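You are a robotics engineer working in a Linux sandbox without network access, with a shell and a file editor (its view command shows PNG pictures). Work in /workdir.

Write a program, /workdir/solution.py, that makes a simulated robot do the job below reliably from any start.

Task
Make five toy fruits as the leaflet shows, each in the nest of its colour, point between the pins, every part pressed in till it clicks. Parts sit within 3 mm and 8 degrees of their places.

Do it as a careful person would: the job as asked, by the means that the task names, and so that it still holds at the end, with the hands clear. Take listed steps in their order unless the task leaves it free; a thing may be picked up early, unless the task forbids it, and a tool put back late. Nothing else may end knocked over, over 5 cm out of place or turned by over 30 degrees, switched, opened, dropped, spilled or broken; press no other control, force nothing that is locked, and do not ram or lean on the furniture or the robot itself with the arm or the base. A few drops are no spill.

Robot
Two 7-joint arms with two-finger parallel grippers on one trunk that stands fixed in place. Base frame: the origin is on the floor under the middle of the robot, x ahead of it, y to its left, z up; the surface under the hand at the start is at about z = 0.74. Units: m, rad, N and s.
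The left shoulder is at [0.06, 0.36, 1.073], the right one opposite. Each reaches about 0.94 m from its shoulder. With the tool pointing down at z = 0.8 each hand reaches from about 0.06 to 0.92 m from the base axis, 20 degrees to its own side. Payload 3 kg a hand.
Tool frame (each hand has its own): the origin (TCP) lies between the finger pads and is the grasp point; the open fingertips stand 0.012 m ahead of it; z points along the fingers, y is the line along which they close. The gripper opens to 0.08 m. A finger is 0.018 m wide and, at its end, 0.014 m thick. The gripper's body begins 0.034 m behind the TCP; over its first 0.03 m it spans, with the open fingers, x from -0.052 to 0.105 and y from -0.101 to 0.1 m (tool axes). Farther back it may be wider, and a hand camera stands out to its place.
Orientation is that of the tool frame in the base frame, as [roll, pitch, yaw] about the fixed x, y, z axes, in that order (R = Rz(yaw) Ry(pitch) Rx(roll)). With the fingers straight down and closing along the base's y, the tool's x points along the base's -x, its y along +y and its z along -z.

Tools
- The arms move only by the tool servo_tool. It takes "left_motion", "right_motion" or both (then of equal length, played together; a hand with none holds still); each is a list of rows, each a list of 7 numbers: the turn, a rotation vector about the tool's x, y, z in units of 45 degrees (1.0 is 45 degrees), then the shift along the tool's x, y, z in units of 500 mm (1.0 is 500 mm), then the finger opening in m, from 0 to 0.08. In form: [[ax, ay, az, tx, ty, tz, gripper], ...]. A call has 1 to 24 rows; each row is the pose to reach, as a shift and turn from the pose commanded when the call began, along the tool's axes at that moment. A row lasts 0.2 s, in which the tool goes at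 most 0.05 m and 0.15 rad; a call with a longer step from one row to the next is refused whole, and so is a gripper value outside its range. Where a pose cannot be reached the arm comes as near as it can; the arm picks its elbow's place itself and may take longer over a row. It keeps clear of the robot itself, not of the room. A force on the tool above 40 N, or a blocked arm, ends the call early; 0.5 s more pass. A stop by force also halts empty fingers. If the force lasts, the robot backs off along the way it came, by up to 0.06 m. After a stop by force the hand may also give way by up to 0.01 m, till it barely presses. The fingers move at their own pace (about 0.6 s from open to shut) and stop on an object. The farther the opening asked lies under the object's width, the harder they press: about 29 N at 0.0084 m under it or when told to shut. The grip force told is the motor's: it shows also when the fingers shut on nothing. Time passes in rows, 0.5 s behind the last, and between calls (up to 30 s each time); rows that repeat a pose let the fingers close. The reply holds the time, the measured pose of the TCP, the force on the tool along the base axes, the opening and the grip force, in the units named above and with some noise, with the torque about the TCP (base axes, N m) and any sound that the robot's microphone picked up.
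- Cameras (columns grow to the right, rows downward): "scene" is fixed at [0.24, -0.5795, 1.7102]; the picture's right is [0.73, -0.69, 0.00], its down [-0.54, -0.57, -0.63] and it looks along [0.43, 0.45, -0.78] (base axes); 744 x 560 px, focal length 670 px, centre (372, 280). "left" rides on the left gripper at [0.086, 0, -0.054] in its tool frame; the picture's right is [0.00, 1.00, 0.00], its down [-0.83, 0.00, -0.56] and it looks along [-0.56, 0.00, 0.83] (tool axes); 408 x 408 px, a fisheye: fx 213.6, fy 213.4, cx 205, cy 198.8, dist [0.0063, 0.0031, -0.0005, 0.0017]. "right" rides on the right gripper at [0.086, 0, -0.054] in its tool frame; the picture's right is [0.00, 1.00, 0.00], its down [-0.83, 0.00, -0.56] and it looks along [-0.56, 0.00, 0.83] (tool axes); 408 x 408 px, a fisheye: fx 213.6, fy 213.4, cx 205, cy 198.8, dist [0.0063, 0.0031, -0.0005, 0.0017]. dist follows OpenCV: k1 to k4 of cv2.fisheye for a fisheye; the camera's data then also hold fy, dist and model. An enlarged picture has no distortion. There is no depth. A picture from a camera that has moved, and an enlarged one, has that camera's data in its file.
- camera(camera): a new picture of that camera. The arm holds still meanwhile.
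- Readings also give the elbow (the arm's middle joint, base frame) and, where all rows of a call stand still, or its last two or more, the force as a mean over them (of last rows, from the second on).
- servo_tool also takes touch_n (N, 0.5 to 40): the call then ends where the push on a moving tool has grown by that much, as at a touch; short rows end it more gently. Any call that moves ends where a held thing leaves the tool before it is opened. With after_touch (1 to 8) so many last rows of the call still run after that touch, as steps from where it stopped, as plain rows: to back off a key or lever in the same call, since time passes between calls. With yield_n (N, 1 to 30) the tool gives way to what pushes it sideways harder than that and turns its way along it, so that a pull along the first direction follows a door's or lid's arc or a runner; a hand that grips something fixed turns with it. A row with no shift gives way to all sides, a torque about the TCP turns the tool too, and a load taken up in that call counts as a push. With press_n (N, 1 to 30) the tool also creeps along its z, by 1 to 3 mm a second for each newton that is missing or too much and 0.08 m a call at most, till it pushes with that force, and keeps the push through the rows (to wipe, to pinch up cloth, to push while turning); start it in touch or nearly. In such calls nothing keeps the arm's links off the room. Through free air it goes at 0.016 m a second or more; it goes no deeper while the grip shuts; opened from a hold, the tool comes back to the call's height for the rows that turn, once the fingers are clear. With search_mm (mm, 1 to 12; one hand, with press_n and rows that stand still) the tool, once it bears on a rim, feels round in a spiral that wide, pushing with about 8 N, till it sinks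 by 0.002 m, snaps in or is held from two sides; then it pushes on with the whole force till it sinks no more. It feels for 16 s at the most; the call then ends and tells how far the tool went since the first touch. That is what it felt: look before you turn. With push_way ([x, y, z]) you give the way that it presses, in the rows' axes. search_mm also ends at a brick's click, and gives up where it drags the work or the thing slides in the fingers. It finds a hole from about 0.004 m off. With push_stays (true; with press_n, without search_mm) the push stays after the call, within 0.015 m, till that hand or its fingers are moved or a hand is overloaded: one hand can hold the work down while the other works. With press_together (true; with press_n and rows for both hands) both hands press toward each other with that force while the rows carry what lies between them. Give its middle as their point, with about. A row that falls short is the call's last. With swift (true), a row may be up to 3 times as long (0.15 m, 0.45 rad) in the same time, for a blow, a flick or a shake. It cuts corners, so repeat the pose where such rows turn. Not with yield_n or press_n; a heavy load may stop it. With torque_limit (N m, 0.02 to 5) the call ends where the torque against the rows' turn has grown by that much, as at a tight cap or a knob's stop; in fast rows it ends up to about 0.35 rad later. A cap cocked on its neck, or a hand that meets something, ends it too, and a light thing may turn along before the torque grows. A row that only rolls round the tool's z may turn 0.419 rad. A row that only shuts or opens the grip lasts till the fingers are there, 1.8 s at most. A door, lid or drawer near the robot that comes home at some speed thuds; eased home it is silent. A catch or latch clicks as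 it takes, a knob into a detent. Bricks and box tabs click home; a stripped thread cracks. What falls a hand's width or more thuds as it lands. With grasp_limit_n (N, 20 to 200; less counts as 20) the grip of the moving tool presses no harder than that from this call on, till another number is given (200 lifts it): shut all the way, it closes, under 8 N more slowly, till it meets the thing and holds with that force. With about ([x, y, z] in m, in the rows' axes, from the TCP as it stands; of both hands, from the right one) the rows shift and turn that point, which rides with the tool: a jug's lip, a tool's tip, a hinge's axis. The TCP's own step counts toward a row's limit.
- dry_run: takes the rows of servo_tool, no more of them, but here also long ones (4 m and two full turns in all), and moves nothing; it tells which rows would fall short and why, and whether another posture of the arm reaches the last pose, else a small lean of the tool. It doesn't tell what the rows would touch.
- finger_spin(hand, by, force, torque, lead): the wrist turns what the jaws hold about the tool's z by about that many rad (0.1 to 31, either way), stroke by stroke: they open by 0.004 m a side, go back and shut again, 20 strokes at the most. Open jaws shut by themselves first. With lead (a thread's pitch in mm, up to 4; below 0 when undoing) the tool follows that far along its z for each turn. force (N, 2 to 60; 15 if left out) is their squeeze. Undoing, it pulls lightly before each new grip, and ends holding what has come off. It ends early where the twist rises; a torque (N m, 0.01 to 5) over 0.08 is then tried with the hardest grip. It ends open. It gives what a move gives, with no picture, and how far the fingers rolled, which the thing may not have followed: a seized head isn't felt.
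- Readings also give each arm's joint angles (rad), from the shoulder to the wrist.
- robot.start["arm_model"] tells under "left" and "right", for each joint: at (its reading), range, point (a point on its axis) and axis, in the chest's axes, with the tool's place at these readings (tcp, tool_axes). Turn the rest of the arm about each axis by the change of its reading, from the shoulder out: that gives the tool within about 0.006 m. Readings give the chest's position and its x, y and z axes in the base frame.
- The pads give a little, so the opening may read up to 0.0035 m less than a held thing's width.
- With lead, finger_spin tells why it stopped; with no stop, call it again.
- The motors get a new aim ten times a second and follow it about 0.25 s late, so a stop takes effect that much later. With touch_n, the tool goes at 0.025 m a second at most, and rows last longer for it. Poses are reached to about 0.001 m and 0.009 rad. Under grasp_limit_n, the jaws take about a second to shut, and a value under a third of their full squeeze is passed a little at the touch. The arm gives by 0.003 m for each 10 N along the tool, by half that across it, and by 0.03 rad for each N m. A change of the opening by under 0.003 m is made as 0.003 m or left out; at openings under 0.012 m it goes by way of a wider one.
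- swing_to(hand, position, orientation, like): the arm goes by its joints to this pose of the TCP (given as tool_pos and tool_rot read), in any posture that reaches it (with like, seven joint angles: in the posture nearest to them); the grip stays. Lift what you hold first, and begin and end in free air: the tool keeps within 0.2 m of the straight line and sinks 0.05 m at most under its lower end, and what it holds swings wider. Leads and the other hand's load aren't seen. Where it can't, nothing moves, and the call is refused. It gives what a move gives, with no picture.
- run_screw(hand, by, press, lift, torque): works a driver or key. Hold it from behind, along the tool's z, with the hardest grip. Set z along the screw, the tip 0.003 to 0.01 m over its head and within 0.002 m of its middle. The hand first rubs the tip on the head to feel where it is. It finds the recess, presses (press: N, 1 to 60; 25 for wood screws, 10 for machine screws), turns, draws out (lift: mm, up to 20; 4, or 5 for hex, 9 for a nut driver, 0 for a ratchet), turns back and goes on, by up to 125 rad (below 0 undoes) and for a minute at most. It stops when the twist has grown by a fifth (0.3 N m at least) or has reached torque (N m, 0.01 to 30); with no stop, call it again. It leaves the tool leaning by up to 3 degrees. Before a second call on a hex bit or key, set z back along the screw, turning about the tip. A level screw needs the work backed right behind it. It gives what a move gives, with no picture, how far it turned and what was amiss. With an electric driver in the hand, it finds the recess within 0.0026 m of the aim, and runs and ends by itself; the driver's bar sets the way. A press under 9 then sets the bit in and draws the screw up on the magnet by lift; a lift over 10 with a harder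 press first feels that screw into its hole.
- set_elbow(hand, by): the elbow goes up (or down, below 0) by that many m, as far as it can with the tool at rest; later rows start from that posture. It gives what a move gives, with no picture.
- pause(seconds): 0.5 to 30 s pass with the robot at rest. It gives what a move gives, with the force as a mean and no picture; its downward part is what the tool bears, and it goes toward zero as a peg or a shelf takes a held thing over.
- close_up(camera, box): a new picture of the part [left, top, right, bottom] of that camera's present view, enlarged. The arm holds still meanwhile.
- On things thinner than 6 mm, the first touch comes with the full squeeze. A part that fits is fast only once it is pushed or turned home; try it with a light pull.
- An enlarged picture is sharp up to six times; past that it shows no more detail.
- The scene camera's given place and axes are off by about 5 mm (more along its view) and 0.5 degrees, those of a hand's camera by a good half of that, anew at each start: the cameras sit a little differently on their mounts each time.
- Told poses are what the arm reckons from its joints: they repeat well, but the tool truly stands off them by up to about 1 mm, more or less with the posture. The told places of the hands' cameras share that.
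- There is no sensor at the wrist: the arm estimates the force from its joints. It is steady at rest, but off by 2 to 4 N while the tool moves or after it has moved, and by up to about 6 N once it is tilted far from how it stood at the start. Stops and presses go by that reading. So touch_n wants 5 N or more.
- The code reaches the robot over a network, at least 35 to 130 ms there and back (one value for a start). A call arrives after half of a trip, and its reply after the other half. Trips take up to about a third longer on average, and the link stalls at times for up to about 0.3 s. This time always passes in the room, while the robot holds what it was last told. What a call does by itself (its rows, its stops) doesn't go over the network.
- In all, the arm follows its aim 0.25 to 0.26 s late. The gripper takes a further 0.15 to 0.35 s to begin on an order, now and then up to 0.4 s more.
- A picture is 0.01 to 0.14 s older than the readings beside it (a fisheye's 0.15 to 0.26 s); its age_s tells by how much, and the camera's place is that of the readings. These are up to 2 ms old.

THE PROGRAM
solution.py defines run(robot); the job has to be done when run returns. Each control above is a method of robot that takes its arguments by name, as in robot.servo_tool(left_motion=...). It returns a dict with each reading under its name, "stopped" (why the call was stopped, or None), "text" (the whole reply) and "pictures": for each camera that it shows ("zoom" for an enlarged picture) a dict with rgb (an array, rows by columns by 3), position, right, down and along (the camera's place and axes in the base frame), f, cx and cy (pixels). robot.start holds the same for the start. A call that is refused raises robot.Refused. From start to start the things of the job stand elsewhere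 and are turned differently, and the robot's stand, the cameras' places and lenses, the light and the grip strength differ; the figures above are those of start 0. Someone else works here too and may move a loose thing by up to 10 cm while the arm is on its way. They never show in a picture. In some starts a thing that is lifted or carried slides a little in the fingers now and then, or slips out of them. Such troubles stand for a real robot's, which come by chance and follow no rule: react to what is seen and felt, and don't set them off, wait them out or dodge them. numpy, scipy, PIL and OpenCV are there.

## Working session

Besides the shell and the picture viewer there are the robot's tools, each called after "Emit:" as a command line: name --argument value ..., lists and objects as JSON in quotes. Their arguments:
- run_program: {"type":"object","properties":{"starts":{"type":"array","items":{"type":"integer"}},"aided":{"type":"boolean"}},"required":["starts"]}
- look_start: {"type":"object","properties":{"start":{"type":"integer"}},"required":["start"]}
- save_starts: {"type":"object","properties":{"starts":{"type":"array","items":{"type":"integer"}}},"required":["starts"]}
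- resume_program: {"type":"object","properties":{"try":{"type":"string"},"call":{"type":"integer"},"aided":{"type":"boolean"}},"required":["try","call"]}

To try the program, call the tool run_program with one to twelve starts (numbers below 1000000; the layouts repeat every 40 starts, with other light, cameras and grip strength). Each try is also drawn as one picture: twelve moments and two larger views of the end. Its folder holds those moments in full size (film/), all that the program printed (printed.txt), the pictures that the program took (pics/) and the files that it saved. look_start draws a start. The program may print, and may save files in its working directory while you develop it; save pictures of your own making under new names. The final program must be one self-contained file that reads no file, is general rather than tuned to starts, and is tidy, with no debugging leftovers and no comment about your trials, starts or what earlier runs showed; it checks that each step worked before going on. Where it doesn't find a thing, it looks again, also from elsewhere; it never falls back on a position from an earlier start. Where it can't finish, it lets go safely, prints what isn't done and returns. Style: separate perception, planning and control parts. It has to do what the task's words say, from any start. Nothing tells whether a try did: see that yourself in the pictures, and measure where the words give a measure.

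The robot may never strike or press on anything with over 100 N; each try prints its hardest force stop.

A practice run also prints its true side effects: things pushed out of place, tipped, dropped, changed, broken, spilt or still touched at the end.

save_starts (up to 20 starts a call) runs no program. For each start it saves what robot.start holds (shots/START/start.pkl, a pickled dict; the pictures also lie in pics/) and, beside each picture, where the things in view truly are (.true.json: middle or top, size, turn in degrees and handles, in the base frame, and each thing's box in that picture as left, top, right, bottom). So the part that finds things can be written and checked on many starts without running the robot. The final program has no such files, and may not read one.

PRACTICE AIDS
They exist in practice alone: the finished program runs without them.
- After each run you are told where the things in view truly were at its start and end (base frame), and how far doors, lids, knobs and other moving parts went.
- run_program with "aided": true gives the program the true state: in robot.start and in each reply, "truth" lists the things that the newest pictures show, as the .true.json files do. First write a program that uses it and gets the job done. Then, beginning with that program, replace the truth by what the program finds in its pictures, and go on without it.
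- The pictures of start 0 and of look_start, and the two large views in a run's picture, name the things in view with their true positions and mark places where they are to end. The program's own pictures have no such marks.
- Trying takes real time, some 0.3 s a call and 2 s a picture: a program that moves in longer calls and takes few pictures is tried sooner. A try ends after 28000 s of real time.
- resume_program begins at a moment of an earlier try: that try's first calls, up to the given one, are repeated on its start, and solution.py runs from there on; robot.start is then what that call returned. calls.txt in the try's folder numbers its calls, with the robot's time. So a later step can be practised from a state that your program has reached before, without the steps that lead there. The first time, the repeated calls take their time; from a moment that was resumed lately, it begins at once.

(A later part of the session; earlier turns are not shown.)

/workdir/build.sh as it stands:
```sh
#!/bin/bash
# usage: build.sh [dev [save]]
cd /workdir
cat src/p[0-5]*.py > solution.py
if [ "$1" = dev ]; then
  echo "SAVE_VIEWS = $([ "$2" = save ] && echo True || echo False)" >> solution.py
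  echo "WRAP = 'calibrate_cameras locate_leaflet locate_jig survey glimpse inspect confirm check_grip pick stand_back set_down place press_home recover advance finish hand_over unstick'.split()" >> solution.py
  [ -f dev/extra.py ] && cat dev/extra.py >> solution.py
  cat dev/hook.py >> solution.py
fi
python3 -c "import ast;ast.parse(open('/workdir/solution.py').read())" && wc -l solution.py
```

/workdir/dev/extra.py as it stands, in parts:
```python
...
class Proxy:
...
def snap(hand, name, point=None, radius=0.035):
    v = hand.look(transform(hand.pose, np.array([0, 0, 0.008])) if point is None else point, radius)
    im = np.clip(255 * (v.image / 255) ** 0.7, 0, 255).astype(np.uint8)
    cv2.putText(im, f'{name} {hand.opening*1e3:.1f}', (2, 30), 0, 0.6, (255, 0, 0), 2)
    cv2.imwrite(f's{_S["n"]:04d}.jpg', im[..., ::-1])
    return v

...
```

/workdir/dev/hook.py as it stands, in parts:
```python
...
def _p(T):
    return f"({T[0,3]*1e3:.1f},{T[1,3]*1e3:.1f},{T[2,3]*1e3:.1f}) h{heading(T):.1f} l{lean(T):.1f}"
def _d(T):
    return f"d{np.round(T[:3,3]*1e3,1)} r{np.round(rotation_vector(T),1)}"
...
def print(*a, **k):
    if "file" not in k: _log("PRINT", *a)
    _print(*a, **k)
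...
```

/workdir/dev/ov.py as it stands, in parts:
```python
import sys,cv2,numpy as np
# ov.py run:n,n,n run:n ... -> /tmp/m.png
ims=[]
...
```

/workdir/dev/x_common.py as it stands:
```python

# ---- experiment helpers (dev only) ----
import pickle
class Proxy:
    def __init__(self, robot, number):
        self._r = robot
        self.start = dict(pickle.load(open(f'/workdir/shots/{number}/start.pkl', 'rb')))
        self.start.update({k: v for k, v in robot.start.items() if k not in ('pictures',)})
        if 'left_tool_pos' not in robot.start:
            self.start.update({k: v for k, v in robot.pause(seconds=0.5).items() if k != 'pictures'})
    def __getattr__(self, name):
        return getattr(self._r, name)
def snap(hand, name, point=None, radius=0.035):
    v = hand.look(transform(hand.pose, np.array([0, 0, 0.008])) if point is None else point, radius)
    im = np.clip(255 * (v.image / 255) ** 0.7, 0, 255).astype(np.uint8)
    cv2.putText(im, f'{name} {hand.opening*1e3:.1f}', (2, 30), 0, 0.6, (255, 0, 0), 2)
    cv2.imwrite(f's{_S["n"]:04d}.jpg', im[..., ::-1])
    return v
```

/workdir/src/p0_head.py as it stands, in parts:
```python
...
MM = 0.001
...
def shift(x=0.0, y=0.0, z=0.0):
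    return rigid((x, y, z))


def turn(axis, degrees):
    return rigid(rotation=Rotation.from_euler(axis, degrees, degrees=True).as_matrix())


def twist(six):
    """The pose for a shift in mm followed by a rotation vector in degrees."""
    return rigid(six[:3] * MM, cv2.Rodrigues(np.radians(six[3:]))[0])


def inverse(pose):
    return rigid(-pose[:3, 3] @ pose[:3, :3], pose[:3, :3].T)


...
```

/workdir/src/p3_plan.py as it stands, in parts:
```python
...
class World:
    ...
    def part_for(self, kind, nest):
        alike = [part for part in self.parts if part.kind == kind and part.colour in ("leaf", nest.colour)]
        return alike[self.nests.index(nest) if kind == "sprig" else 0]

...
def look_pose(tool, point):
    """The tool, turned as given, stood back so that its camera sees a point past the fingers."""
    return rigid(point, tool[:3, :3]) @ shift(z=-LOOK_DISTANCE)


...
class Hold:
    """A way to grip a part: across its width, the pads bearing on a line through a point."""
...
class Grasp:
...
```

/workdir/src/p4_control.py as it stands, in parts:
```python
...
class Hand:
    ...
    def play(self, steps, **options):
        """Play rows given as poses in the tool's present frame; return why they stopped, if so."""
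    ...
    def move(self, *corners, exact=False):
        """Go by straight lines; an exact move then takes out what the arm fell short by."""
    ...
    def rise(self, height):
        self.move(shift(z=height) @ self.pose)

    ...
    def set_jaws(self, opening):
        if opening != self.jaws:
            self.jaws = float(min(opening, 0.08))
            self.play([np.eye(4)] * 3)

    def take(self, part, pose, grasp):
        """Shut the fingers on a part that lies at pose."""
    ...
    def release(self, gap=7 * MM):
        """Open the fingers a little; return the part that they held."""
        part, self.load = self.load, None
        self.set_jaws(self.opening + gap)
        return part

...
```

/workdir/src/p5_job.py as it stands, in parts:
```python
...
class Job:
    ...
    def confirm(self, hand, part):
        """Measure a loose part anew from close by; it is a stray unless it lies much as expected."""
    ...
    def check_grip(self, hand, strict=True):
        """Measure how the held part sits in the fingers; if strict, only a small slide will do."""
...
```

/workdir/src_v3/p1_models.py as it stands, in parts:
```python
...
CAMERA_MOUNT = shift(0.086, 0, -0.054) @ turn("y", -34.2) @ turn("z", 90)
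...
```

```bash
cd /workdir && grep -h -A3 "pick .* sprig" runs/04[78]*/log.txt >/dev/null; python3 - <<'E'
import re,glob,collections
rows=[]
for d in sorted(glob.glob('/workdir/runs/04[1-8]*')):
    cur=None
    for l in open(d+'/log.txt'):
        if 'PLAN' in l: cur=l.strip() if 'PLAN sprig' in l else None; g=None
        if cur and '  grip d' in l: g=l.split('grip')[1].strip()
        if cur and '  slide d' in l and g: rows.append((d[-11:],re.sub(r'.*: ','',cur)[:32],g,l.split('slide')[1].strip()))
print(len(rows))
for r in rows[-62:]: print(*r)
E
```

```text
155
047_start41 right LEAF_HOLD az0 p10  -> seat d[-9.5 -0.1  2.8] r[  0.3 170.1   0.3] 0.0386 d[-0.3  0.1  0.3] r[ 0.   0.2 -0.7] 0.0386
047_start41 right LEAF_HOLD az0 p5  -> seat  d[-10.   -0.3   4. ] r[ -0.1 175.2  -0.4] 0.0386 d[0.  0.2 0.4] r[ 0.  0. -0.] 0.0386
047_start42 left ROOT_HOLD az0 p-5  -> seat  d[ 1.1 -0.   4.5] r[   0.1 -175.    -0.1] 0.0365 d[-0.2  0.1  0.1] r[ 0.  0. -0.] 0.0365
047_start42 right LEAF_HOLD az0 p0  -> seat  d[-10.7  -0.7   4.8] r[   0.1 -179.8   -0.1] 0.0385 d[-0.4  0.5  0.4] r[-0.7  0.  -2. ] 0.0385
047_start42 right LEAF_HOLD az0 p0  -> seat  d[-10.4  -0.4   4.6] r[ -0.1 179.8   0. ] 0.0385 d[-0.5  0.4  0.2] r[-0.9  0.2 -1.6] 0.0385
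047_start42 right LEAF_HOLD az0 p10  -> seat d[-10.4  -0.1   3.4] r[  0.2 169.9   0.1] 0.0387 d[ 0.1  0.2 -0.1] r[ 0.  0. -0.] 0.0387
047_start42 right LEAF_HOLD az0 p0  -> seat  d[-10.4   0.3   5. ] r[  -0.3 -180.    -0.1] 0.0385 d[-0.3 -0.1  0.4] r[ 0.  0. -0.] 0.0385
047_start43 right LEAF_HOLD az0 p0  -> seat  d[-11.   -0.3   4.2] r[  -0.2 -179.8   -0. ] 0.0385 d[-1.1  0.   0.5] r[ 0. -0. -0.] 0.0385
047_start43 right LEAF_HOLD az0 p10  -> seat d[-9.1 -0.3  3.3] r[ -0.2 170.    0.2] 0.0385 d[-0.3 -0.1  0.1] r[-0.3  0.1 -1.2] 0.0385
047_start43 right LEAF_HOLD az0 p0  -> seat  d[-10.8   0.1   4.7] r[  0.3 179.9  -0.1] 0.0385 d[-0.6 -0.3  0.3] r[-0.1  0.  -1.1] 0.0385
047_start43 right LEAF_HOLD az0 p0  -> seat  d[-9.8  0.7  5.5] r[  0.5 180.   -0.3] 0.0385 d[-0.7 -0.5  0.5] r[-0. -0.  0.] 0.0385
047_start43 right LEAF_HOLD az0 p5  -> seat  d[-9.9 -0.   3.6] r[  0.1 175.1   0.4] 0.0385 d[-0.2 -0.   0.3] r[0. 0. 0.] 0.0385
047_start44 right LEAF_HOLD az0 p0  -> seat  d[-10.3   0.5   5.7] r[  -0.5 -180.     0. ] 0.038 d[-0.1 -0.3  1.4] r[-0. -0.  0.] 0.038
047_start44 right LEAF_HOLD az0 p5  -> seat  d[-10.2  -0.4   4.2] r[ -0.5 175.   -0. ] 0.038 d[-0.1  0.3 -0.2] r[ 0.  0. -0.] 0.038
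047_start44 right LEAF_HOLD az0 p0  -> seat  d[-9.8 -0.3  4.8] r[  -0.1 -179.9   -0.2] 0.038 d[-0.8 -0.   0.7] r[ 0.4 -0.3 -1.1] 0.038
047_start44 right LEAF_HOLD az0 p10  -> seat d[-9.9  0.8  3.5] r[ -0.  170.    0.1] 0.038 d[ 0.2 -0.6  0.3] r[-0.  0.  0.] 0.038
047_start44 right LEAF_HOLD az0 p5  -> seat  d[-10.2   0.6   3.6] r[  0.4 174.9   0.2] 0.038 d[-0.2 -0.7  0.3] r[-0.  0.  0.] 0.038
047_start45 right LEAF_HOLD az0 p0  -> seat  d[-10.1   0.1   5.4] r[ -0.5 180.    0.1] 0.0389 d[-0.8 -0.2  0.8] r[ 0. -0. -0.] 0.0389
047_start45 right LEAF_HOLD az0 p5  -> seat  d[-10.2  -0.    4.2] r[  0.1 174.9  -0.3] 0.0389 d[ 0.2 -0.2  0.4] r[ 0.  0. -0.] 0.0389
047_start45 right LEAF_HOLD az0 p0  -> seat  d[-10.1  -0.2   5.5] r[  -0.2 -179.9    0.3] 0.0389 d[-0.   0.2  1.3] r[ 0.  0. -0.] 0.0389
047_start45 right LEAF_HOLD az0 p0  -> seat  d[-10.4  -0.6   5. ] r[  -0.3 -179.9   -0. ] 0.0389 d[0.1 0.4 0.8] r[-0.3  0.1 -1.3] 0.0389
047_start45 right LEAF_HOLD az0 p5  -> seat  d[-10.5  -0.5   3.8] r[ -0.3 175.    0.2] 0.0389 d[-0.1  0.   0.1] r[-0.7 -0.6 -1.5] 0.0389
048_start46 left LEAF_HOLD az0 p0  -> seat c d[-9.3 -0.1  5.1] r[  -0.2 -180.    -0.3] 0.0387 d[-0.1  0.4  0.3] r[ 0.  0. -0.] 0.0387
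048_start46 right LEAF_HOLD az0 p5  -> seat  d[-10.1  -0.2   4.2] r[  0.5 175.   -0. ] 0.0387 d[-0.1  0.2  0.3] r[ 0.  0. -0.] 0.0387
048_start46 right LEAF_HOLD az0 p0  -> seat  d[-9.8  0.2  5.2] r[  -0.2 -179.7   -0.3] 0.0387 d[-0.4 -0.1  0.2] r[ 0. -0. -0.] 0.0387
048_start46 right LEAF_HOLD az0 p10  -> seat d[-9.4 -0.4  3.4] r[  0.5 170.    0.1] 0.0387 d[ 0.4 -0.   0.4] r[-0.   0.9 -1.9] 0.0387
048_start46 right LEAF_HOLD az0 p5  -> seat  d[-10.3   0.5   3.8] r[ -0.3 174.9   0. ] 0.0387 d[-0.1 -0.3  0.2] r[-0.  0.  0.] 0.0387
048_start47 right LEAF_HOLD az0 p0  -> seat  d[-10.3   0.6   4.4] r[ -0.  179.8   0.1] 0.0383 d[-0.4 -0.5 -0.4] r[ 0.  0. -0.] 0.0383
048_start47 right LEAF_HOLD az0 p15  -> seat d[-9.8  0.   2.2] r[  0.4 164.9  -0.1] 0.0383 d[ 0.  0. -0.] r[ 0.  0. -0.] 0.0383
048_start47 right LEAF_HOLD az0 p0  -> seat  d[-9.6  0.3  5.1] r[  -0.1 -179.9    0.4] 0.0383 d[ 0.4 -0.4  1.1] r[-0. -0. -0.] 0.0383
048_start47 right LEAF_HOLD az0 p15  -> seat d[-9.7 -0.3  2.3] r[ -0.2 165.    0.2] 0.0383 d[0.4 0.2 0.4] r[ 0.  0. -0.] 0.0383
048_start47 right LEAF_HOLD az0 p5  -> seat  d[-9.6  0.2  3.8] r[  0.1 175.2  -0.2] 0.0383 d[-1.2  0.  -0.9] r[ 0.5  0.4 -0. ] 0.0383
048_start47 right LEAF_HOLD az0 p5  -> seat  d[-9.6  0.2  3.8] r[  0.1 175.2  -0.2] 0.0383 d[-0.9  0.8 -0.3] r[ 7.8 11.1  7.1] 0.0335
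048_start47 right LEAF_HOLD az0 p5  -> seat  d[-9.6  0.2  3.8] r[  0.1 175.2  -0.2] 0.0383 d[-1.4  0.5  0.2] r[ 0.5  0.3 -2.1] 0.0167
048_start47 right ROOT_HOLD az0 p-10  -> sea d[ 0.5 -0.2 12.1] r[   0.3 -170.1    0.2] 0.0367 d[-0.2  0.6  1.1] r[-3.6  0.7  2.1] 0.0367
048_start48 left LEAF_HOLD az0 p0  -> seat c d[-10.2  -0.2   4.3] r[  0.2 179.9   0. ] 0.0381 d[-1.2  0.2 -0.3] r[ 0.  0. -0.] 0.0381
048_start48 right LEAF_HOLD az0 p10  -> seat d[-9.5  0.1  2.9] r[  0.6 170.    0.2] 0.0381 d[-0.2 -0.1  0.1] r[ 0.  0. -0.] 0.0381
048_start48 right LEAF_HOLD az0 p0  -> seat  d[-10.4   0.2   4.5] r[  -0.7 -179.6    0.3] 0.0381 d[-0.2 -0.2  0.2] r[ 0.1 -0.1 -0.9] 0.0381
048_start48 right LEAF_HOLD az0 p5  -> seat  d[-9.4 -0.1  4.2] r[ -0.  175.    0.1] 0.0381 d[0.1 0.1 0.4] r[ 0. -0. -0.] 0.0381
048_start48 right LEAF_HOLD az0 p5  -> seat  d[-9.9  0.1  3.2] r[ -0.1 175.   -0.3] 0.0381 d[-0.   0.1  0.4] r[ 0. -0.  0.] 0.0381
048_start49 right LEAF_HOLD az0 p-20 F -> se d[ 9.5 -0.5  8.2] r[177.   -0.2  31.6] 0.0386 d[ 0.6 -0.5  0.6] r[ 0.  -1.5  0.4] 0.0386
048_start49 right LEAF_HOLD az0 p-15 F -> se d[ 9.2 -1.3  7.4] r[-178.2    0.1  -23.2] 0.0386 d[ 0.9 -0.8  0.4] r[ 0.5 -0.1  2.1] 0.0386
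048_start49 right LEAF_HOLD az0 p-5  -> seat d[-9.9  1.   5.8] r[   0.6 -174.8   -0. ] 0.0386 d[-0.1 -0.7  0.4] r[-0.  0.  0.] 0.0386
048_start49 right LEAF_HOLD az0 p-5  -> seat d[-10.4   0.1   6.1] r[  -0.1 -175.3   -0.1] 0.0386 d[-0.9 -0.   0.4] r[ 0. -0. -0.] 0.0386
048_start49 right LEAF_HOLD az0 p0  -> seat  d[-10.4   0.1   4.9] r[ -0.1 179.8  -0.5] 0.0386 d[-0.5  0.1  0.3] r[ 0. -0.  0.] 0.0386
048_start50 left LEAF_HOLD az0 p-15 F -> sea d[ 9.6 -0.5  6.9] r[-178.4   -0.1  -23.2] 0.0387 d[ 0.7 -0.4  0.7] r[ 0.6 -0.9  0.5] 0.0387
048_start50 right LEAF_HOLD az0 p-15 F -> se d[ 9.3 -0.4  7.8] r[-178.2    0.3  -23.3] 0.0387 d[ 0.4 -0.3  0.3] r[ 0. -0.  0.] 0.0387
048_start50 right LEAF_HOLD az0 p-5  -> seat d[-9.9  0.1  6.5] r[   0.5 -175.     0. ] 0.0387 d[-1.  -0.1  1.7] r[-0. -0.  0.] 0.0387
048_start50 right LEAF_HOLD az0 p0  -> seat  d[-9.7 -0.1  4.5] r[ -0.  179.9  -0.1] 0.0387 d[-1.1  0.2  0.4] r[-0. -0.  0.] 0.0387
048_start50 right LEAF_HOLD az0 p0  -> seat  d[-9.8 -0.3  4.8] r[  -0.5 -179.7   -0.2] 0.0387 d[-0.7  0.1  0.6] r[ 0.  -0.3 -1.4] 0.0387
048_start51 left LEAF_HOLD az0 p0  -> seat c d[-9.9  0.7  5.5] r[  0.4 179.8  -0.1] 0.0382 d[-0.5 -0.5  0.5] r[-0.  0.  0.] 0.0382
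048_start51 right LEAF_HOLD az0 p10  -> seat d[-9.5 -0.6  3.1] r[ -0.7 170.1   0.1] 0.0382 d[0.4 0.4 1.6] r[ 0.  0. -0.] 0.0382
048_start51 right LEAF_HOLD az0 p0  -> seat  d[-10.1  -0.6   5.5] r[  -0.1 -179.7    0.4] 0.0382 d[-0.7  0.5  1.3] r[ 0. -0. -0.] 0.0382
048_start51 right LEAF_HOLD az0 p5  -> seat  d[-10.   -0.1   4.5] r[ -0.1 175.    0.1] 0.0382 d[-0.3  0.1  0.7] r[ 0.  0. -0.] 0.0382
048_start51 right LEAF_HOLD az0 p0  -> seat  d[-10.7  -0.4   5.1] r[  0.1 179.8   0. ] 0.0382 d[-0.9  0.4  1.9] r[ 0. -0. -0.] 0.0382
048_start51 right LEAF_HOLD az0 p0  -> seat  d[-10.1   0.3   5.8] r[  0.  179.8   0.1] 0.0377 d[-1.1 -0.4 -0.9] r[-0.1  5.1 -0.7] 0.0374
048_start51 right LEAF_HOLD az0 p0  -> seat  d[-10.1   0.3   5.8] r[  0.  179.8   0.1] 0.0377 d[-0.8 -0.1  0.3] r[-0.1 -1.  -3.3] 0.0367
048_start52 left LEAF_HOLD az0 p-5  -> seat  d[-10.3   0.1   5.9] r[   0.4 -175.     0.2] 0.0388 d[-0.8 -0.2  0.4] r[ 0. -0. -0.] 0.0388
048_start52 right LEAF_HOLD az0 p-10 F -> se d[9.5 0.  6.3] r[179.3   0.1  15.6] 0.0388 d[0.8 0.  0.2] r[ 0. -0.  0.] 0.0388
048_start52 right LEAF_HOLD az0 p0  -> seat  d[-10.2  -0.9   5. ] r[   0.1 -180.     0.6] 0.0388 d[-0.6  0.9  0.2] r[-0. -0.  0.] 0.0388
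048_start52 left LEAF_HOLD az0 p0  -> seat c d[-9.5  0.2  5.2] r[ -0.1 179.8  -0.2] 0.0388 d[-0.1 -0.2  0.6] r[ 0.4  1.6 -0.8] 0.0388
048_start52 right LEAF_HOLD az0 p0  -> seat  d[-9.7 -0.5  5.4] r[ -0.  179.9   0. ] 0.0386 d[-0.1 -0.1  0.7] r[-0.6  0.4 -2. ] 0.0386
```

```bash
cd /workdir && python3 - <<'E'
import cv2,numpy as np
ims=[]
for n in ('496','520','532','541','542','554'):
    im=cv2.imread(f'runs/048_start51/pics/{n}_zoom.png'); print(im.shape)
    im=(255*(cv2.resize(im,(600,600))/255.)**0.55).astype('u1'); cv2.putText(im,n,(5,25),0,0.8,(0,0,255),2); ims.append(im)
cv2.imwrite('/tmp/m.png',np.vstack([np.hstack(ims[:3]),np.hstack(ims[3:])]))
E
```

```text
(408, 408, 3)
(408, 408, 3)
(408, 408, 3)
(408, 408, 3)
(408, 408, 3)
(408, 408, 3)
```

View /tmp/m.png

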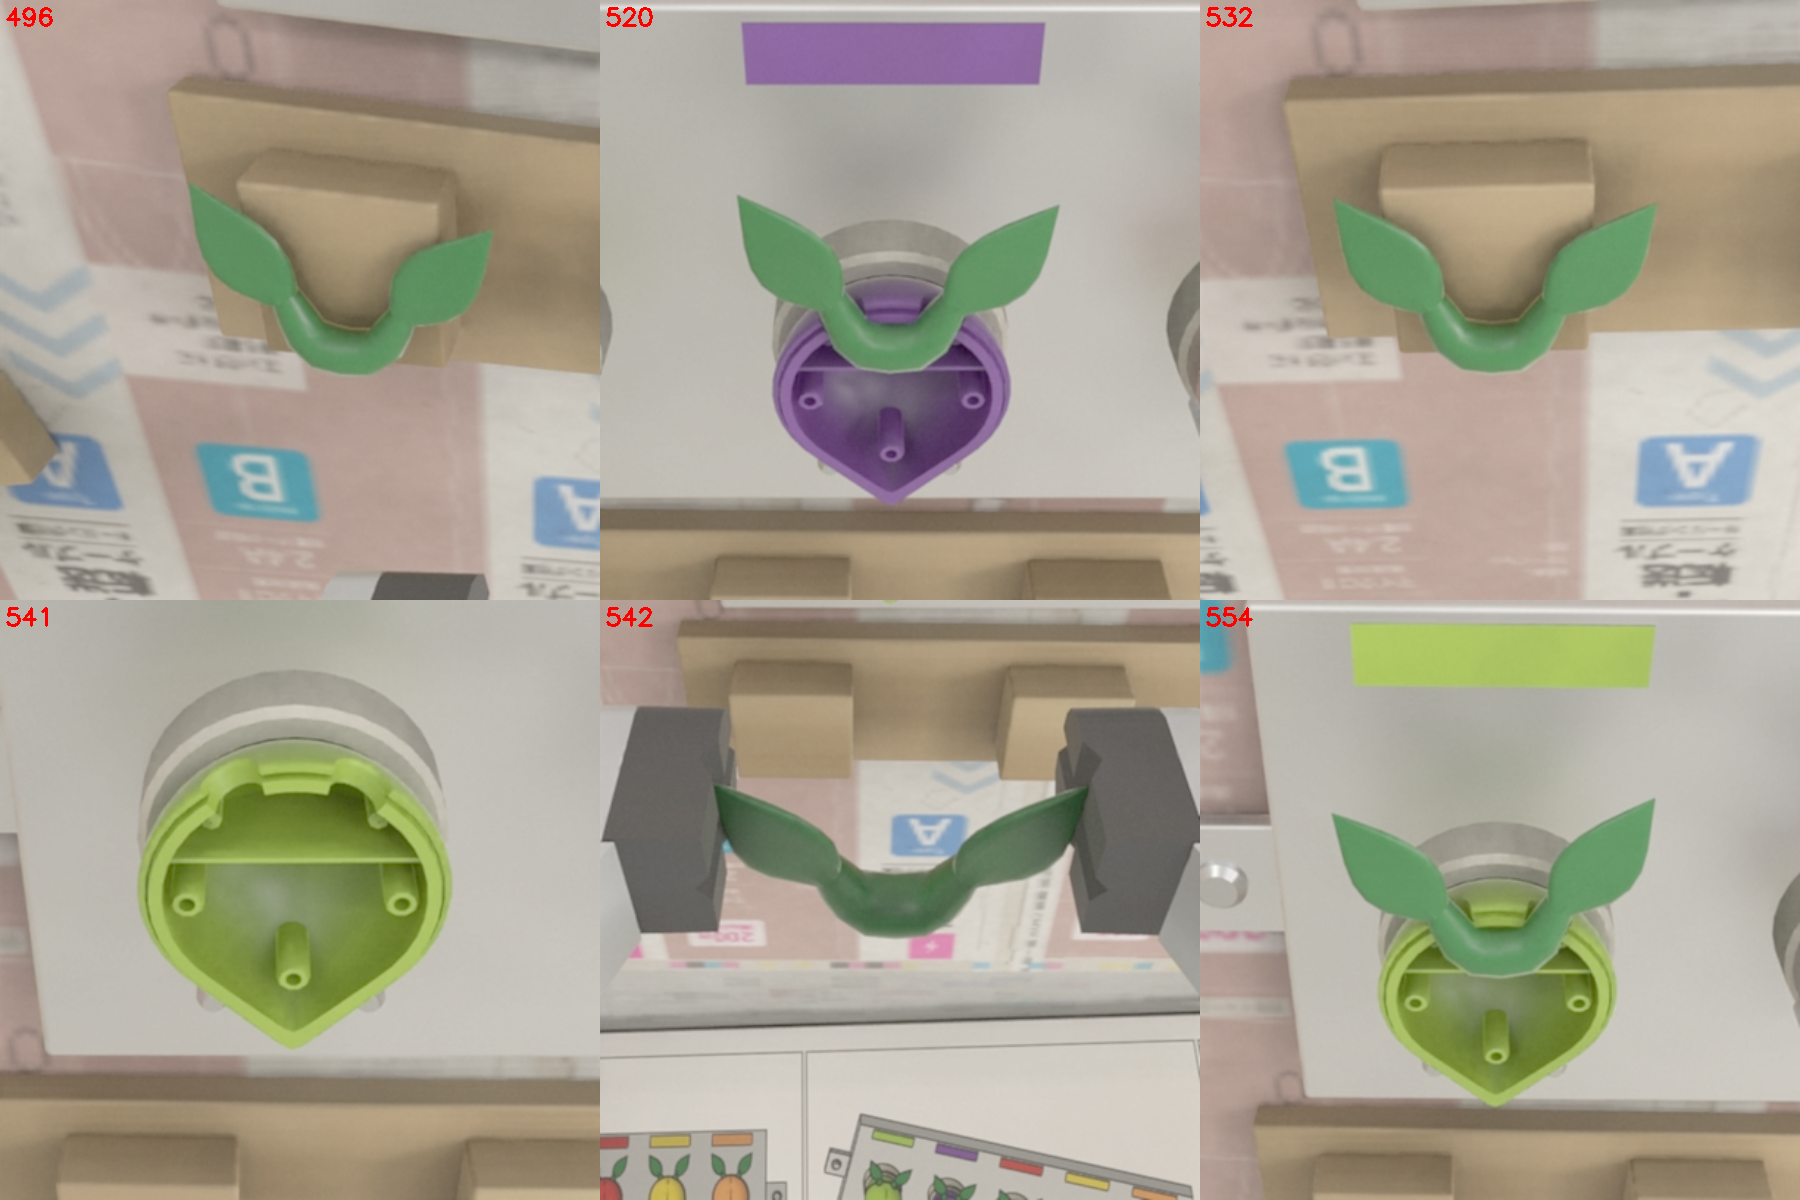

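```bash
cd /workdir && grep -m2 "mount" runs/048_start51/log.txt; grep "  jig" runs/048_start51/log.txt | tail -1; cat dev/x_common.py > dev/extra.py && cat >> dev/extra.py <<'E'

def run(robot):
    job = Job(Proxy(robot, 11)); w = job.world
    hand = job.hands['right']
    pose = shift(0.6552, -0.2085, 0.7731) @ turn('z', 1)
    for px in (-10, -7, -13, -4):
        row = []
        for depth in (1, 2, 3, 4, 5, 6, 7, 8, 9, 10):
            hold = Hold(shift(px * MM, 0, 0.5 * MM), depth * MM, 39.7 * MM, (0,))
            tool = Grasp('right', hold, 0, 0, False).tool(pose)
            hand.set_jaws(0.048)
            hand.move(tool, exact=True)
            hand.set_jaws(0.0); a = hand.opening
            hand.play([np.eye(4)] * 8); b = hand.opening
            row.append(f'{a*1e3:.1f}/{b*1e3:.1f}')
            if depth in (4, 8): snap(hand, f'{px} {depth}', radius=0.028)
        print(px, *row)
    hand.set_jaws(0.048); hand.rise(0.03); snap(hand, 'end')
E
./build.sh dev
```

```text
[   8    8.4]   mount q1.00 d[-0.1 -1.4  1.3] r[-0.   0.   0.1]
[  12   11.4]   mount q1.00 d[-3.3 -1.9  2.3] r[-0.1 -0.1 -0.1]
[ 355  526.3]   jig q1.00 (630.4,-84.0,752.5) h-0.1 l0.0
1873 solution.py
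```

Emit:
resume_program --try "048_start51" --call 506

```text
start 51: the program ran to its end; ended at 789 s after 29 calls; force stops 0; side effects: fruit sprig green is still touched; picture: runs/050_start51/film.png
truly, at the start (base frame, m): orange back shell middle [0.569, 0.256, 0.752], turned -34.0 degrees; dark leaf sprig middle [0.759, 0.019, 0.758], turned -87.0 degrees; orange face shell middle [0.731, -0.35, 0.768], turned -97.0 degrees; yellow back shell middle [0.706, 0.26, 0.752], turned -74.0 degrees; dark leaf sprig middle [0.759, -0.042, 0.758], turned -98.0 degrees; yellow face shell middle [0.799, -0.362, 0.768], turned -42.0 degrees; red back shell middle [0.604, 0.206, 0.752], turned 11.0 degrees; dark leaf sprig middle [0.758, -0.105, 0.758], turned -89.0 degrees; red face shell middle [0.668, -0.361, 0.768], turned -67.0 degrees; purple back shell middle [0.664, 0.309, 0.752], turned 101.0 degrees; dark leaf sprig middle [0.757, -0.168, 0.758], turned -83.0 degrees; purple face shell middle [0.694, -0.424, 0.768], turned -127.0 degrees; green back shell middle [0.638, 0.255, 0.752], turned -119.0 degrees; dark leaf sprig middle [0.757, -0.228, 0.758], turned -94.0 degrees; green face shell middle [0.757, -0.408, 0.768], turned -62.0 degrees; small steel tray middle [0.634, 0.255, 0.747], turned 31.0 degrees
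truly, at the end (base frame, m): orange back shell middle [0.678, 0.04, 0.762], turned -90.0 degrees; dark leaf sprig middle [0.655, 0.04, 0.771], turned -90.0 degrees; orange face shell middle [0.678, 0.04, 0.78], turned -89.0 degrees; yellow back shell middle [0.678, -0.022, 0.762], turned -90.0 degrees; dark leaf sprig middle [0.655, -0.022, 0.771], turned -90.0 degrees; yellow face shell middle [0.799, -0.362, 0.768], turned -42.0 degrees; red back shell middle [0.678, -0.084, 0.762], turned -90.0 degrees; dark leaf sprig middle [0.655, -0.084, 0.771], turned -89.0 degrees; red face shell middle [0.668, -0.361, 0.768], turned -67.0 degrees; purple back shell middle [0.678, -0.146, 0.762], turned -90.0 degrees; dark leaf sprig middle [0.655, -0.146, 0.771], turned -92.0 degrees; purple face shell middle [0.694, -0.424, 0.768], turned -127.0 degrees; green back shell middle [0.678, -0.208, 0.762], turned -90.0 degrees; dark leaf sprig middle [0.651, -0.217, 0.776], turned -83.0 degrees; green face shell middle [0.757, -0.408, 0.768], turned -62.0 degrees; sprig rest middle [0.758, -0.105, 0.748], turned -91.0 degrees
Traceback (most recent call last):
  File "solution.py", line 1869, in run
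    _run(robot)
    ~~~~^^^^^^^
  File "solution.py", line 1748, in run
    hand.move(tool, exact=True)
    ~~~~~~~~~^^^^^^^^^^^^^^^^^^
  File "solution.py", line 1207, in move
    raise Trouble(f"the {self.side} arm fell short")
<run_path>.Trouble: the right arm fell short

calls 29 time 788.6
```

```bash
cd /workdir && cat runs/050_start51/log.txt | cut -c1-200 | head -20; ls runs/050_start51/*.jpg; cat dev/x_common.py > dev/extra.py && cat >> dev/extra.py <<'E'

def run(robot):
    job = Job(Proxy(robot, 11)); w = job.world
    hand = job.hands['right']; hand.mount = CAMERA_MOUNT @ twist(np.array([-3.3, -1.9, 2.3, -0.1, -0.1, -0.1]))
    part = w.part_for('sprig', w.nests[0]) if w.nests else w.parts[-1]
    part.pose = shift(0.6552, -0.2085, 0.7731) @ turn('z', 3); part.missing = False
    for px, depth in [(-10, 9), (-10, 8), (-10, 7), (-7, 9), (-7, 8), (-7, 7), (-13, 8), (-4, 8), (-10, 6), (-7, 6), (-7, 5), (-7, 4), (-7, 3)]:
        hold = Hold(shift(px * MM, 0, 0.5 * MM), depth * MM, 39.7 * MM, (0,))
        grasp = Grasp('right', hold, 0, 0, False)
        tool = grasp.tool(part.pose)
        hand.set_jaws(0.048)
        hand.move(tool, exact=True)
        hand.take(part, part.pose, grasp); a = hand.opening
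        hand.rise(0.03); hand.play([np.eye(4)] * 8); b = hand.opening
        g0 = hand.grip; job.check_grip(hand, strict=False)
        snap(hand, f'{px} {depth}', radius=0.028)
        slide = _d(inverse(g0) @ hand.grip)
        seat = shift(0.6552, -0.2085, 0.7725)
        hand.move(shift(z=1 * MM) @ seat @ inverse(hand.grip), exact=True)
        hand.release(); part.pose = seat
        hand.move(look_pose(hand.pose, seat[:3, 3])); hand.set_jaws(0.06)
        ok = job.confirm(hand, part)
        print(px, depth, f'{a*1e3:.1f}/{b*1e3:.1f}', slide, ok, _p(part.pose))
        if not ok: snap(hand, 'end'); break
E
./build.sh dev
```

```text
[  29  788.6] Traceback (most recent call last):
  File "solution.py", line 1869, in run
    _run(robot)
    ~~~~^^^^^^^
  File "solution.py", line 1748, in run
    hand.move(tool, exact=True)
    ~~~~~~~~~^^^^^^^^^^^^^^^^^^
  File "solution.py", line 1207, in move
    raise Trouble(f"the {self.side} arm fell short")
<run_path>.Trouble: the right arm fell short

[  29  788.6] END cpu 1.175734095
runs/050_start51/s0021.jpg
1879 solution.py
```

Emit:
resume_program --try "048_start51" --call 506

```text
start 51: the program ran to its end; ended at 922 s after 145 calls; force stops 0; side effects: fruit sprig green is still touched; picture: runs/051_start51/film.png
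truly, at the start (base frame, m): orange back shell middle [0.569, 0.256, 0.752], turned -34.0 degrees; dark leaf sprig middle [0.759, 0.019, 0.758], turned -87.0 degrees; orange face shell middle [0.731, -0.35, 0.768], turned -97.0 degrees; yellow back shell middle [0.706, 0.26, 0.752], turned -74.0 degrees; dark leaf sprig middle [0.759, -0.042, 0.758], turned -98.0 degrees; yellow face shell middle [0.799, -0.362, 0.768], turned -42.0 degrees; red back shell middle [0.604, 0.206, 0.752], turned 11.0 degrees; dark leaf sprig middle [0.758, -0.105, 0.758], turned -89.0 degrees; red face shell middle [0.668, -0.361, 0.768], turned -67.0 degrees; purple back shell middle [0.664, 0.309, 0.752], turned 101.0 degrees; dark leaf sprig middle [0.757, -0.168, 0.758], turned -83.0 degrees; purple face shell middle [0.694, -0.424, 0.768], turned -127.0 degrees; green back shell middle [0.638, 0.255, 0.752], turned -119.0 degrees; dark leaf sprig middle [0.757, -0.228, 0.758], turned -94.0 degrees; green face shell middle [0.757, -0.408, 0.768], turned -62.0 degrees; small steel tray middle [0.634, 0.255, 0.747], turned 31.0 degrees
truly, at the end (base frame, m): orange back shell middle [0.678, 0.04, 0.762], turned -90.0 degrees; dark leaf sprig middle [0.655, 0.04, 0.771], turned -90.0 degrees; orange face shell middle [0.678, 0.04, 0.78], turned -89.0 degrees; yellow back shell middle [0.678, -0.022, 0.762], turned -90.0 degrees; dark leaf sprig middle [0.655, -0.022, 0.771], turned -90.0 degrees; yellow face shell middle [0.799, -0.362, 0.768], turned -42.0 degrees; red back shell middle [0.678, -0.084, 0.762], turned -90.0 degrees; dark leaf sprig middle [0.655, -0.084, 0.771], turned -89.0 degrees; red face shell middle [0.668, -0.361, 0.768], turned -67.0 degrees; purple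 back shell middle [0.678, -0.146, 0.762], turned -90.0 degrees; dark leaf sprig middle [0.655, -0.146, 0.771], turned -92.0 degrees; purple face shell middle [0.694, -0.424, 0.768], turned -127.0 degrees; green back shell middle [0.678, -0.208, 0.762], turned -90.0 degrees; dark leaf sprig middle [0.656, -0.197, 0.823], turned -92.0 degrees; green face shell middle [0.757, -0.408, 0.768], turned -62.0 degrees; sprig rest middle [0.758, -0.105, 0.748], turned -91.0 degrees
-10 9 38.2/38.2 d[-0.1  0.  -0.6] r[-0.  0.  0.] True (655.0,-208.3,772.6) h1.2 l0.0
-10 8 38.2/38.2 d[ 0.1 -0.1 -0.1] r[-0.  0.  0.] True (655.1,-208.4,772.9) h0.9 l0.4
-10 7 38.2/38.2 d[ 0.  -0.2 -0.2] r[-0.  0.  0.] True (655.0,-208.3,773.1) h1.3 l0.4
-7 9 38.2/38.2 d[-0.2 -0.6 -0.3] r[-0.7  0.9  0.5] True (654.8,-208.0,772.9) h2.0 l0.3
-7 8 38.2/38.2 d[ 0.3 -0.2 -0.4] r[ 0.  0. -0.] True (655.2,-208.3,772.7) h0.1 l0.3
-7 7 38.4/38.4 d[0.1 0.  0.1] r[-0.  0.  0.] True (655.0,-208.5,772.7) h1.9 l0.4
-13 8 38.2/38.2 d[-0.1  0.   0.1] r[ 0.  0. -0.] True (655.0,-208.2,772.7) h1.6 l0.2
-4 8 37.9/37.9 d[-0.2  0.1 -0.3] r[ 0.  0. -0.] True (655.2,-208.2,772.7) h0.5 l0.2
-10 6 38.4/38.4 d[-0.3 -0.1 -0.2] r[-0.6  1.1 -1. ] True (655.2,-208.3,772.8) h1.2 l0.6
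-7 6 37.9/37.2 d[-0.4  0.2 -0.5] r[-0.5  4.6 -0.8] False (655.2,-208.5,772.5) h0.0 l0.0
calls 145 time 921.6
```

```bash
cd /workdir && cat dev/x_common.py > dev/extra.py && cat >> dev/extra.py <<'E'

def run(robot):
    job = Job(Proxy(robot, 11)); w = job.world
    hand = job.hands['right']; hand.mount = CAMERA_MOUNT @ twist(np.array([-3.3, -1.9, 2.3, -0.1, -0.1, -0.1]))
    pose = shift(0.6552, -0.2085, 0.7728) @ turn('z', 1)
    def sweep(px, depths):
        row = []
        for depth in depths:
            hold = Hold(shift(px * MM, 0, 0.5 * MM), depth * MM, 39.7 * MM, (0,))
            tool = Grasp('right', hold, 0, 0, False).tool(pose)
            hand.set_jaws(0.046)
            try: hand.move(tool, exact=True)
            except Trouble: print(px, *row, 'STUCK'); return False
            hand.set_jaws(0.0); a = hand.opening
            hand.play([np.eye(4)] * 8); b = hand.opening
            row.append(f'{depth:.1f}:{a*1e3:.1f}/{b*1e3:.1f}')
        print(px, *row); return True
    ok = all(sweep(px, np.arange(10.5, 7.4, -0.5)) for px in (-10, -8, -12, -6, -14))
    ok = ok and all(sweep(px, np.arange(0, 3.6, 0.5)) for px in (-10, -8))
    ok = ok and sweep(-10, np.arange(4, 7.6, 0.5))
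    hand.set_jaws(0.048); hand.rise(0.03); snap(hand, 'end')
E
./build.sh dev
```

```text
1876 solution.py
```

Emit:
resume_program --try "048_start51" --call 506

```text
start 51: the program ran to its end; ended at 1254 s after 325 calls; force stops 0; side effects: none; picture: runs/052_start51/film.png
truly, at the start (base frame, m): orange back shell middle [0.569, 0.256, 0.752], turned -34.0 degrees; dark leaf sprig middle [0.759, 0.019, 0.758], turned -87.0 degrees; orange face shell middle [0.731, -0.35, 0.768], turned -97.0 degrees; yellow back shell middle [0.706, 0.26, 0.752], turned -74.0 degrees; dark leaf sprig middle [0.759, -0.042, 0.758], turned -98.0 degrees; yellow face shell middle [0.799, -0.362, 0.768], turned -42.0 degrees; red back shell middle [0.604, 0.206, 0.752], turned 11.0 degrees; dark leaf sprig middle [0.758, -0.105, 0.758], turned -89.0 degrees; red face shell middle [0.668, -0.361, 0.768], turned -67.0 degrees; purple back shell middle [0.664, 0.309, 0.752], turned 101.0 degrees; dark leaf sprig middle [0.757, -0.168, 0.758], turned -83.0 degrees; purple face shell middle [0.694, -0.424, 0.768], turned -127.0 degrees; green back shell middle [0.638, 0.255, 0.752], turned -119.0 degrees; dark leaf sprig middle [0.757, -0.228, 0.758], turned -94.0 degrees; green face shell middle [0.757, -0.408, 0.768], turned -62.0 degrees; small steel tray middle [0.634, 0.255, 0.747], turned 31.0 degrees
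truly, at the end (base frame, m): orange back shell middle [0.678, 0.04, 0.762], turned -90.0 degrees; dark leaf sprig middle [0.655, 0.04, 0.771], turned -90.0 degrees; orange face shell middle [0.678, 0.04, 0.78], turned -89.0 degrees; yellow back shell middle [0.678, -0.022, 0.762], turned -90.0 degrees; dark leaf sprig middle [0.655, -0.022, 0.771], turned -90.0 degrees; yellow face shell middle [0.799, -0.362, 0.768], turned -42.0 degrees; red back shell middle [0.678, -0.084, 0.762], turned -90.0 degrees; dark leaf sprig middle [0.655, -0.084, 0.771], turned -89.0 degrees; red face shell middle [0.668, -0.361, 0.768], turned -67.0 degrees; purple back shell middle [0.678, -0.146, 0.762], turned -90.0 degrees; dark leaf sprig middle [0.655, -0.146, 0.771], turned -92.0 degrees; purple face shell middle [0.694, -0.424, 0.768], turned -127.0 degrees; green back shell middle [0.678, -0.208, 0.762], turned -90.0 degrees; dark leaf sprig middle [0.643, -0.214, 0.754], turned -45.0 degrees; green face shell middle [0.757, -0.408, 0.768], turned -62.0 degrees; sprig rest middle [0.758, -0.105, 0.748], turned -91.0 degrees
-10 10.5:38.2/38.2 10.0:38.2/38.2 9.5:38.2/38.2 9.0:38.2/38.2 8.5:38.2/38.2 8.0:38.2/38.2 7.5:38.2/38.2
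-8 10.5:0.0/0.0 10.0:0.0/0.0 9.5:0.0/0.0 9.0:0.0/0.0 8.5:0.0/0.0 8.0:0.0/0.0 7.5:0.0/0.0
-12 10.5:0.0/0.0 10.0:0.0/0.0 9.5:0.0/0.0 9.0:0.0/0.0 8.5:0.0/0.0 8.0:0.0/0.0 7.5:0.0/0.0
-6 10.5:0.0/0.0 10.0:0.0/0.0 9.5:0.0/0.0 9.0:0.0/0.0 8.5:0.0/0.0 8.0:0.0/0.0 7.5:0.0/0.0
-14 10.5:0.0/0.0 10.0:0.0/0.0 9.5:0.0/0.0 9.0:0.0/0.0 8.5:0.0/0.0 8.0:0.0/0.0 7.5:0.0/0.0
-10 0.0:0.0/0.0 0.5:0.0/0.0 1.0:0.0/0.0 1.5:0.0/0.0 2.0:0.0/0.0 2.5:0.0/0.0 3.0:0.0/0.0 3.5:0.0/0.0
-8 0.0:0.0/0.0 0.5:0.0/0.0 1.0:0.0/0.0 1.5:0.0/0.0 2.0:0.0/0.0 2.5:0.0/0.0 3.0:0.0/0.0 3.5:0.0/0.0
-10 4.0:0.0/0.0 4.5:0.0/0.0 5.0:0.0/0.0 5.5:0.0/0.0 6.0:0.0/0.0 6.5:0.0/0.0 7.0:0.0/0.0 7.5:0.0/0.0
calls 325 time 1254.2
```

```bash
cd /workdir && python3 - <<'E'
s=open('dev/extra.py').read()
i=s.index("    ok = all(sweep"); j=s.index("    hand.set_jaws(0.048); hand.rise")
s=s[:i]+"""    ok = all(sweep(px, np.arange(9, 7.4, -0.75)) for px in (-8, -12, -6))
    ok = ok and sweep(-10, np.arange(1, 7.6, 0.5))
"""+s[j:]
s=s.replace("            row.append(","            if a < 0.03: print(px, *row, depth, 'LOST'); return False\n            row.append(")
open('dev/extra.py','w').write(s)
E
./build.sh dev
```

```text
1876 solution.py
```

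Emit:
resume_program --try "048_start51" --call 506

```text
start 51: the program ran to its end; ended at 944 s after 130 calls; force stops 0; side effects: none; picture: runs/053_start51/film.png
truly, at the start (base frame, m): orange back shell middle [0.569, 0.256, 0.752], turned -34.0 degrees; dark leaf sprig middle [0.759, 0.019, 0.758], turned -87.0 degrees; orange face shell middle [0.731, -0.35, 0.768], turned -97.0 degrees; yellow back shell middle [0.706, 0.26, 0.752], turned -74.0 degrees; dark leaf sprig middle [0.759, -0.042, 0.758], turned -98.0 degrees; yellow face shell middle [0.799, -0.362, 0.768], turned -42.0 degrees; red back shell middle [0.604, 0.206, 0.752], turned 11.0 degrees; dark leaf sprig middle [0.758, -0.105, 0.758], turned -89.0 degrees; red face shell middle [0.668, -0.361, 0.768], turned -67.0 degrees; purple back shell middle [0.664, 0.309, 0.752], turned 101.0 degrees; dark leaf sprig middle [0.757, -0.168, 0.758], turned -83.0 degrees; purple face shell middle [0.694, -0.424, 0.768], turned -127.0 degrees; green back shell middle [0.638, 0.255, 0.752], turned -119.0 degrees; dark leaf sprig middle [0.757, -0.228, 0.758], turned -94.0 degrees; green face shell middle [0.757, -0.408, 0.768], turned -62.0 degrees; small steel tray middle [0.634, 0.255, 0.747], turned 31.0 degrees
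truly, at the end (base frame, m): orange back shell middle [0.678, 0.04, 0.762], turned -90.0 degrees; dark leaf sprig middle [0.655, 0.04, 0.771], turned -90.0 degrees; orange face shell middle [0.678, 0.04, 0.78], turned -89.0 degrees; yellow back shell middle [0.678, -0.022, 0.762], turned -90.0 degrees; dark leaf sprig middle [0.655, -0.022, 0.771], turned -90.0 degrees; yellow face shell middle [0.799, -0.362, 0.768], turned -42.0 degrees; red back shell middle [0.678, -0.084, 0.762], turned -90.0 degrees; dark leaf sprig middle [0.655, -0.084, 0.771], turned -89.0 degrees; red face shell middle [0.668, -0.361, 0.768], turned -67.0 degrees; purple back shell middle [0.678, -0.146, 0.762], turned -90.0 degrees; dark leaf sprig middle [0.655, -0.146, 0.771], turned -92.0 degrees; purple face shell middle [0.694, -0.424, 0.768], turned -127.0 degrees; green back shell middle [0.678, -0.208, 0.762], turned -90.0 degrees; dark leaf sprig middle [0.655, -0.208, 0.772], turned -89.0 degrees; green face shell middle [0.757, -0.408, 0.768], turned -62.0 degrees; sprig rest middle [0.758, -0.105, 0.748], turned -91.0 degrees
-8 9.0:38.2/38.2 8.2:38.2/38.2 7.5:38.2/38.2
-12 9.0:38.2/38.2 8.2:38.2/38.2 7.5:38.2/38.2
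-6 9.0:38.2/38.2 8.2:38.2/38.2 7.5:38.2/38.2
-10 1.0:38.2/38.2 1.5:38.2/38.2 2.0:38.2/38.2 2.5:38.2/38.2 3.0:38.2/38.2 3.5:38.2/38.2 4.0:38.2/38.2 4.5:38.2/38.2 5.0:38.2/38.2 5.5:38.4/38.4 6.0:38.4/38.4 6.5:38.4/38.4 7.0:38.2/38.2 7.5:38.2/38.2
calls 130 time 944.2
```

```bash
cd /workdir && cat dev/x_common.py > dev/extra.py && cat >> dev/extra.py <<'E'

def run(robot):
    job = Job(Proxy(robot, 11)); w = job.world
    hand = job.hands['right']; hand.mount = CAMERA_MOUNT @ twist(np.array([-3.3, -1.9, 2.3, -0.1, -0.1, -0.1]))
    pose = shift(0.6552, -0.2085, 0.7728) @ turn('z', 1)
    def sweep(px, pitch, depths):
        row = []
        for depth in depths:
            hold = Hold(shift(px * MM, 0, 0.5 * MM), depth * MM, 39.7 * MM, (0,))
            tool = Grasp('right', hold, 0, pitch, False).tool(pose)
            hand.set_jaws(0.046)
            try: hand.move(tool, exact=True)
            except Trouble: print(px, pitch, *row, 'STUCK'); return False
            hand.set_jaws(0.0); a = hand.opening
            hand.play([np.eye(4)] * 12); b = hand.opening
            if a < 0.03: print(px, pitch, *row, depth, 'LOST'); return False
            row.append(f'{depth:.1f}:{a*1e3:.1f}/{b*1e3:.1f}')
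        print(px, pitch, *row); return True
    ok = all(sweep(px, pitch, np.arange(4.6, 7.5, 0.4)) for pitch in (12, 7, -20, 3, -15, -5) for px in (-10, -7.5))
    hand.set_jaws(0.048); hand.rise(0.03); snap(hand, 'end')
E
./build.sh dev
```

```text
1875 solution.py
```

Emit:
resume_program --try "048_start51" --call 506

```text
start 51: the program ran to its end; ended at 1210 s after 272 calls; force stops 0; side effects: fruit sprig green is still touched; picture: runs/054_start51/film.png
truly, at the start (base frame, m): orange back shell middle [0.569, 0.256, 0.752], turned -34.0 degrees; dark leaf sprig middle [0.759, 0.019, 0.758], turned -87.0 degrees; orange face shell middle [0.731, -0.35, 0.768], turned -97.0 degrees; yellow back shell middle [0.706, 0.26, 0.752], turned -74.0 degrees; dark leaf sprig middle [0.759, -0.042, 0.758], turned -98.0 degrees; yellow face shell middle [0.799, -0.362, 0.768], turned -42.0 degrees; red back shell middle [0.604, 0.206, 0.752], turned 11.0 degrees; dark leaf sprig middle [0.758, -0.105, 0.758], turned -89.0 degrees; red face shell middle [0.668, -0.361, 0.768], turned -67.0 degrees; purple back shell middle [0.664, 0.309, 0.752], turned 101.0 degrees; dark leaf sprig middle [0.757, -0.168, 0.758], turned -83.0 degrees; purple face shell middle [0.694, -0.424, 0.768], turned -127.0 degrees; green back shell middle [0.638, 0.255, 0.752], turned -119.0 degrees; dark leaf sprig middle [0.757, -0.228, 0.758], turned -94.0 degrees; green face shell middle [0.757, -0.408, 0.768], turned -62.0 degrees; small steel tray middle [0.634, 0.255, 0.747], turned 31.0 degrees
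truly, at the end (base frame, m): orange back shell middle [0.678, 0.04, 0.762], turned -90.0 degrees; dark leaf sprig middle [0.655, 0.04, 0.771], turned -90.0 degrees; orange face shell middle [0.678, 0.04, 0.78], turned -89.0 degrees; yellow back shell middle [0.678, -0.022, 0.762], turned -90.0 degrees; dark leaf sprig middle [0.655, -0.022, 0.771], turned -90.0 degrees; yellow face shell middle [0.799, -0.362, 0.768], turned -42.0 degrees; red back shell middle [0.678, -0.084, 0.762], turned -90.0 degrees; dark leaf sprig middle [0.655, -0.084, 0.771], turned -89.0 degrees; red face shell middle [0.668, -0.361, 0.768], turned -67.0 degrees; purple back shell middle [0.678, -0.146, 0.762], turned -90.0 degrees; dark leaf sprig middle [0.655, -0.146, 0.771], turned -92.0 degrees; purple face shell middle [0.694, -0.424, 0.768], turned -127.0 degrees; green back shell middle [0.678, -0.208, 0.762], turned -90.0 degrees; dark leaf sprig middle [0.653, -0.215, 0.807], turned -91.0 degrees; green face shell middle [0.757, -0.408, 0.768], turned -62.0 degrees; sprig rest middle [0.758, -0.105, 0.748], turned -91.0 degrees
-10 12 4.6:38.2/38.2 5.0:38.4/38.4 5.4:38.6/38.6 5.8:38.4/38.4 6.2:38.2/38.2 6.6:38.2/38.2 7.0:38.4/38.4 7.4:38.2/38.2
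-7.5 12 4.6:38.6/38.6 5.0:38.6/38.6 5.4:38.6/38.6 5.8:38.4/38.4 6.2:38.4/38.4 6.6:38.2/38.2 7.0:38.2/38.2 7.4:38.2/38.2
-10 7 4.6:38.4/38.4 5.0:38.2/38.2 5.4:38.6/38.6 5.8:38.6/38.6 6.2:38.4/38.4 6.6:38.2/38.2 7.0:38.2/38.2 7.4:38.2/38.2
-7.5 7 4.6:38.2/38.2 5.0:38.4/38.2 5.4:38.4/38.4 5.8:38.6/38.6 6.2:38.4/38.4 6.6:38.4/38.4 7.0:38.2/38.2 7.4:38.2/38.2
-10 -20 4.6:38.2/38.2 5.0:38.4/38.4 5.4:38.2/38.2 5.8:38.4/38.4 6.2:38.4/38.4 6.6:38.4/38.4 7.0:38.4/38.4 7.4:38.2/38.2
-7.5 -20 4.6:38.2/38.2 5.0:38.2/38.2 5.4:38.2/38.2 5.8:38.2/38.2 6.2:38.2/38.2 6.6:38.4/38.4 7.0:37.9/37.7 7.4:37.4/37.4
-10 3 4.6 LOST
calls 272 time 1209.7
```

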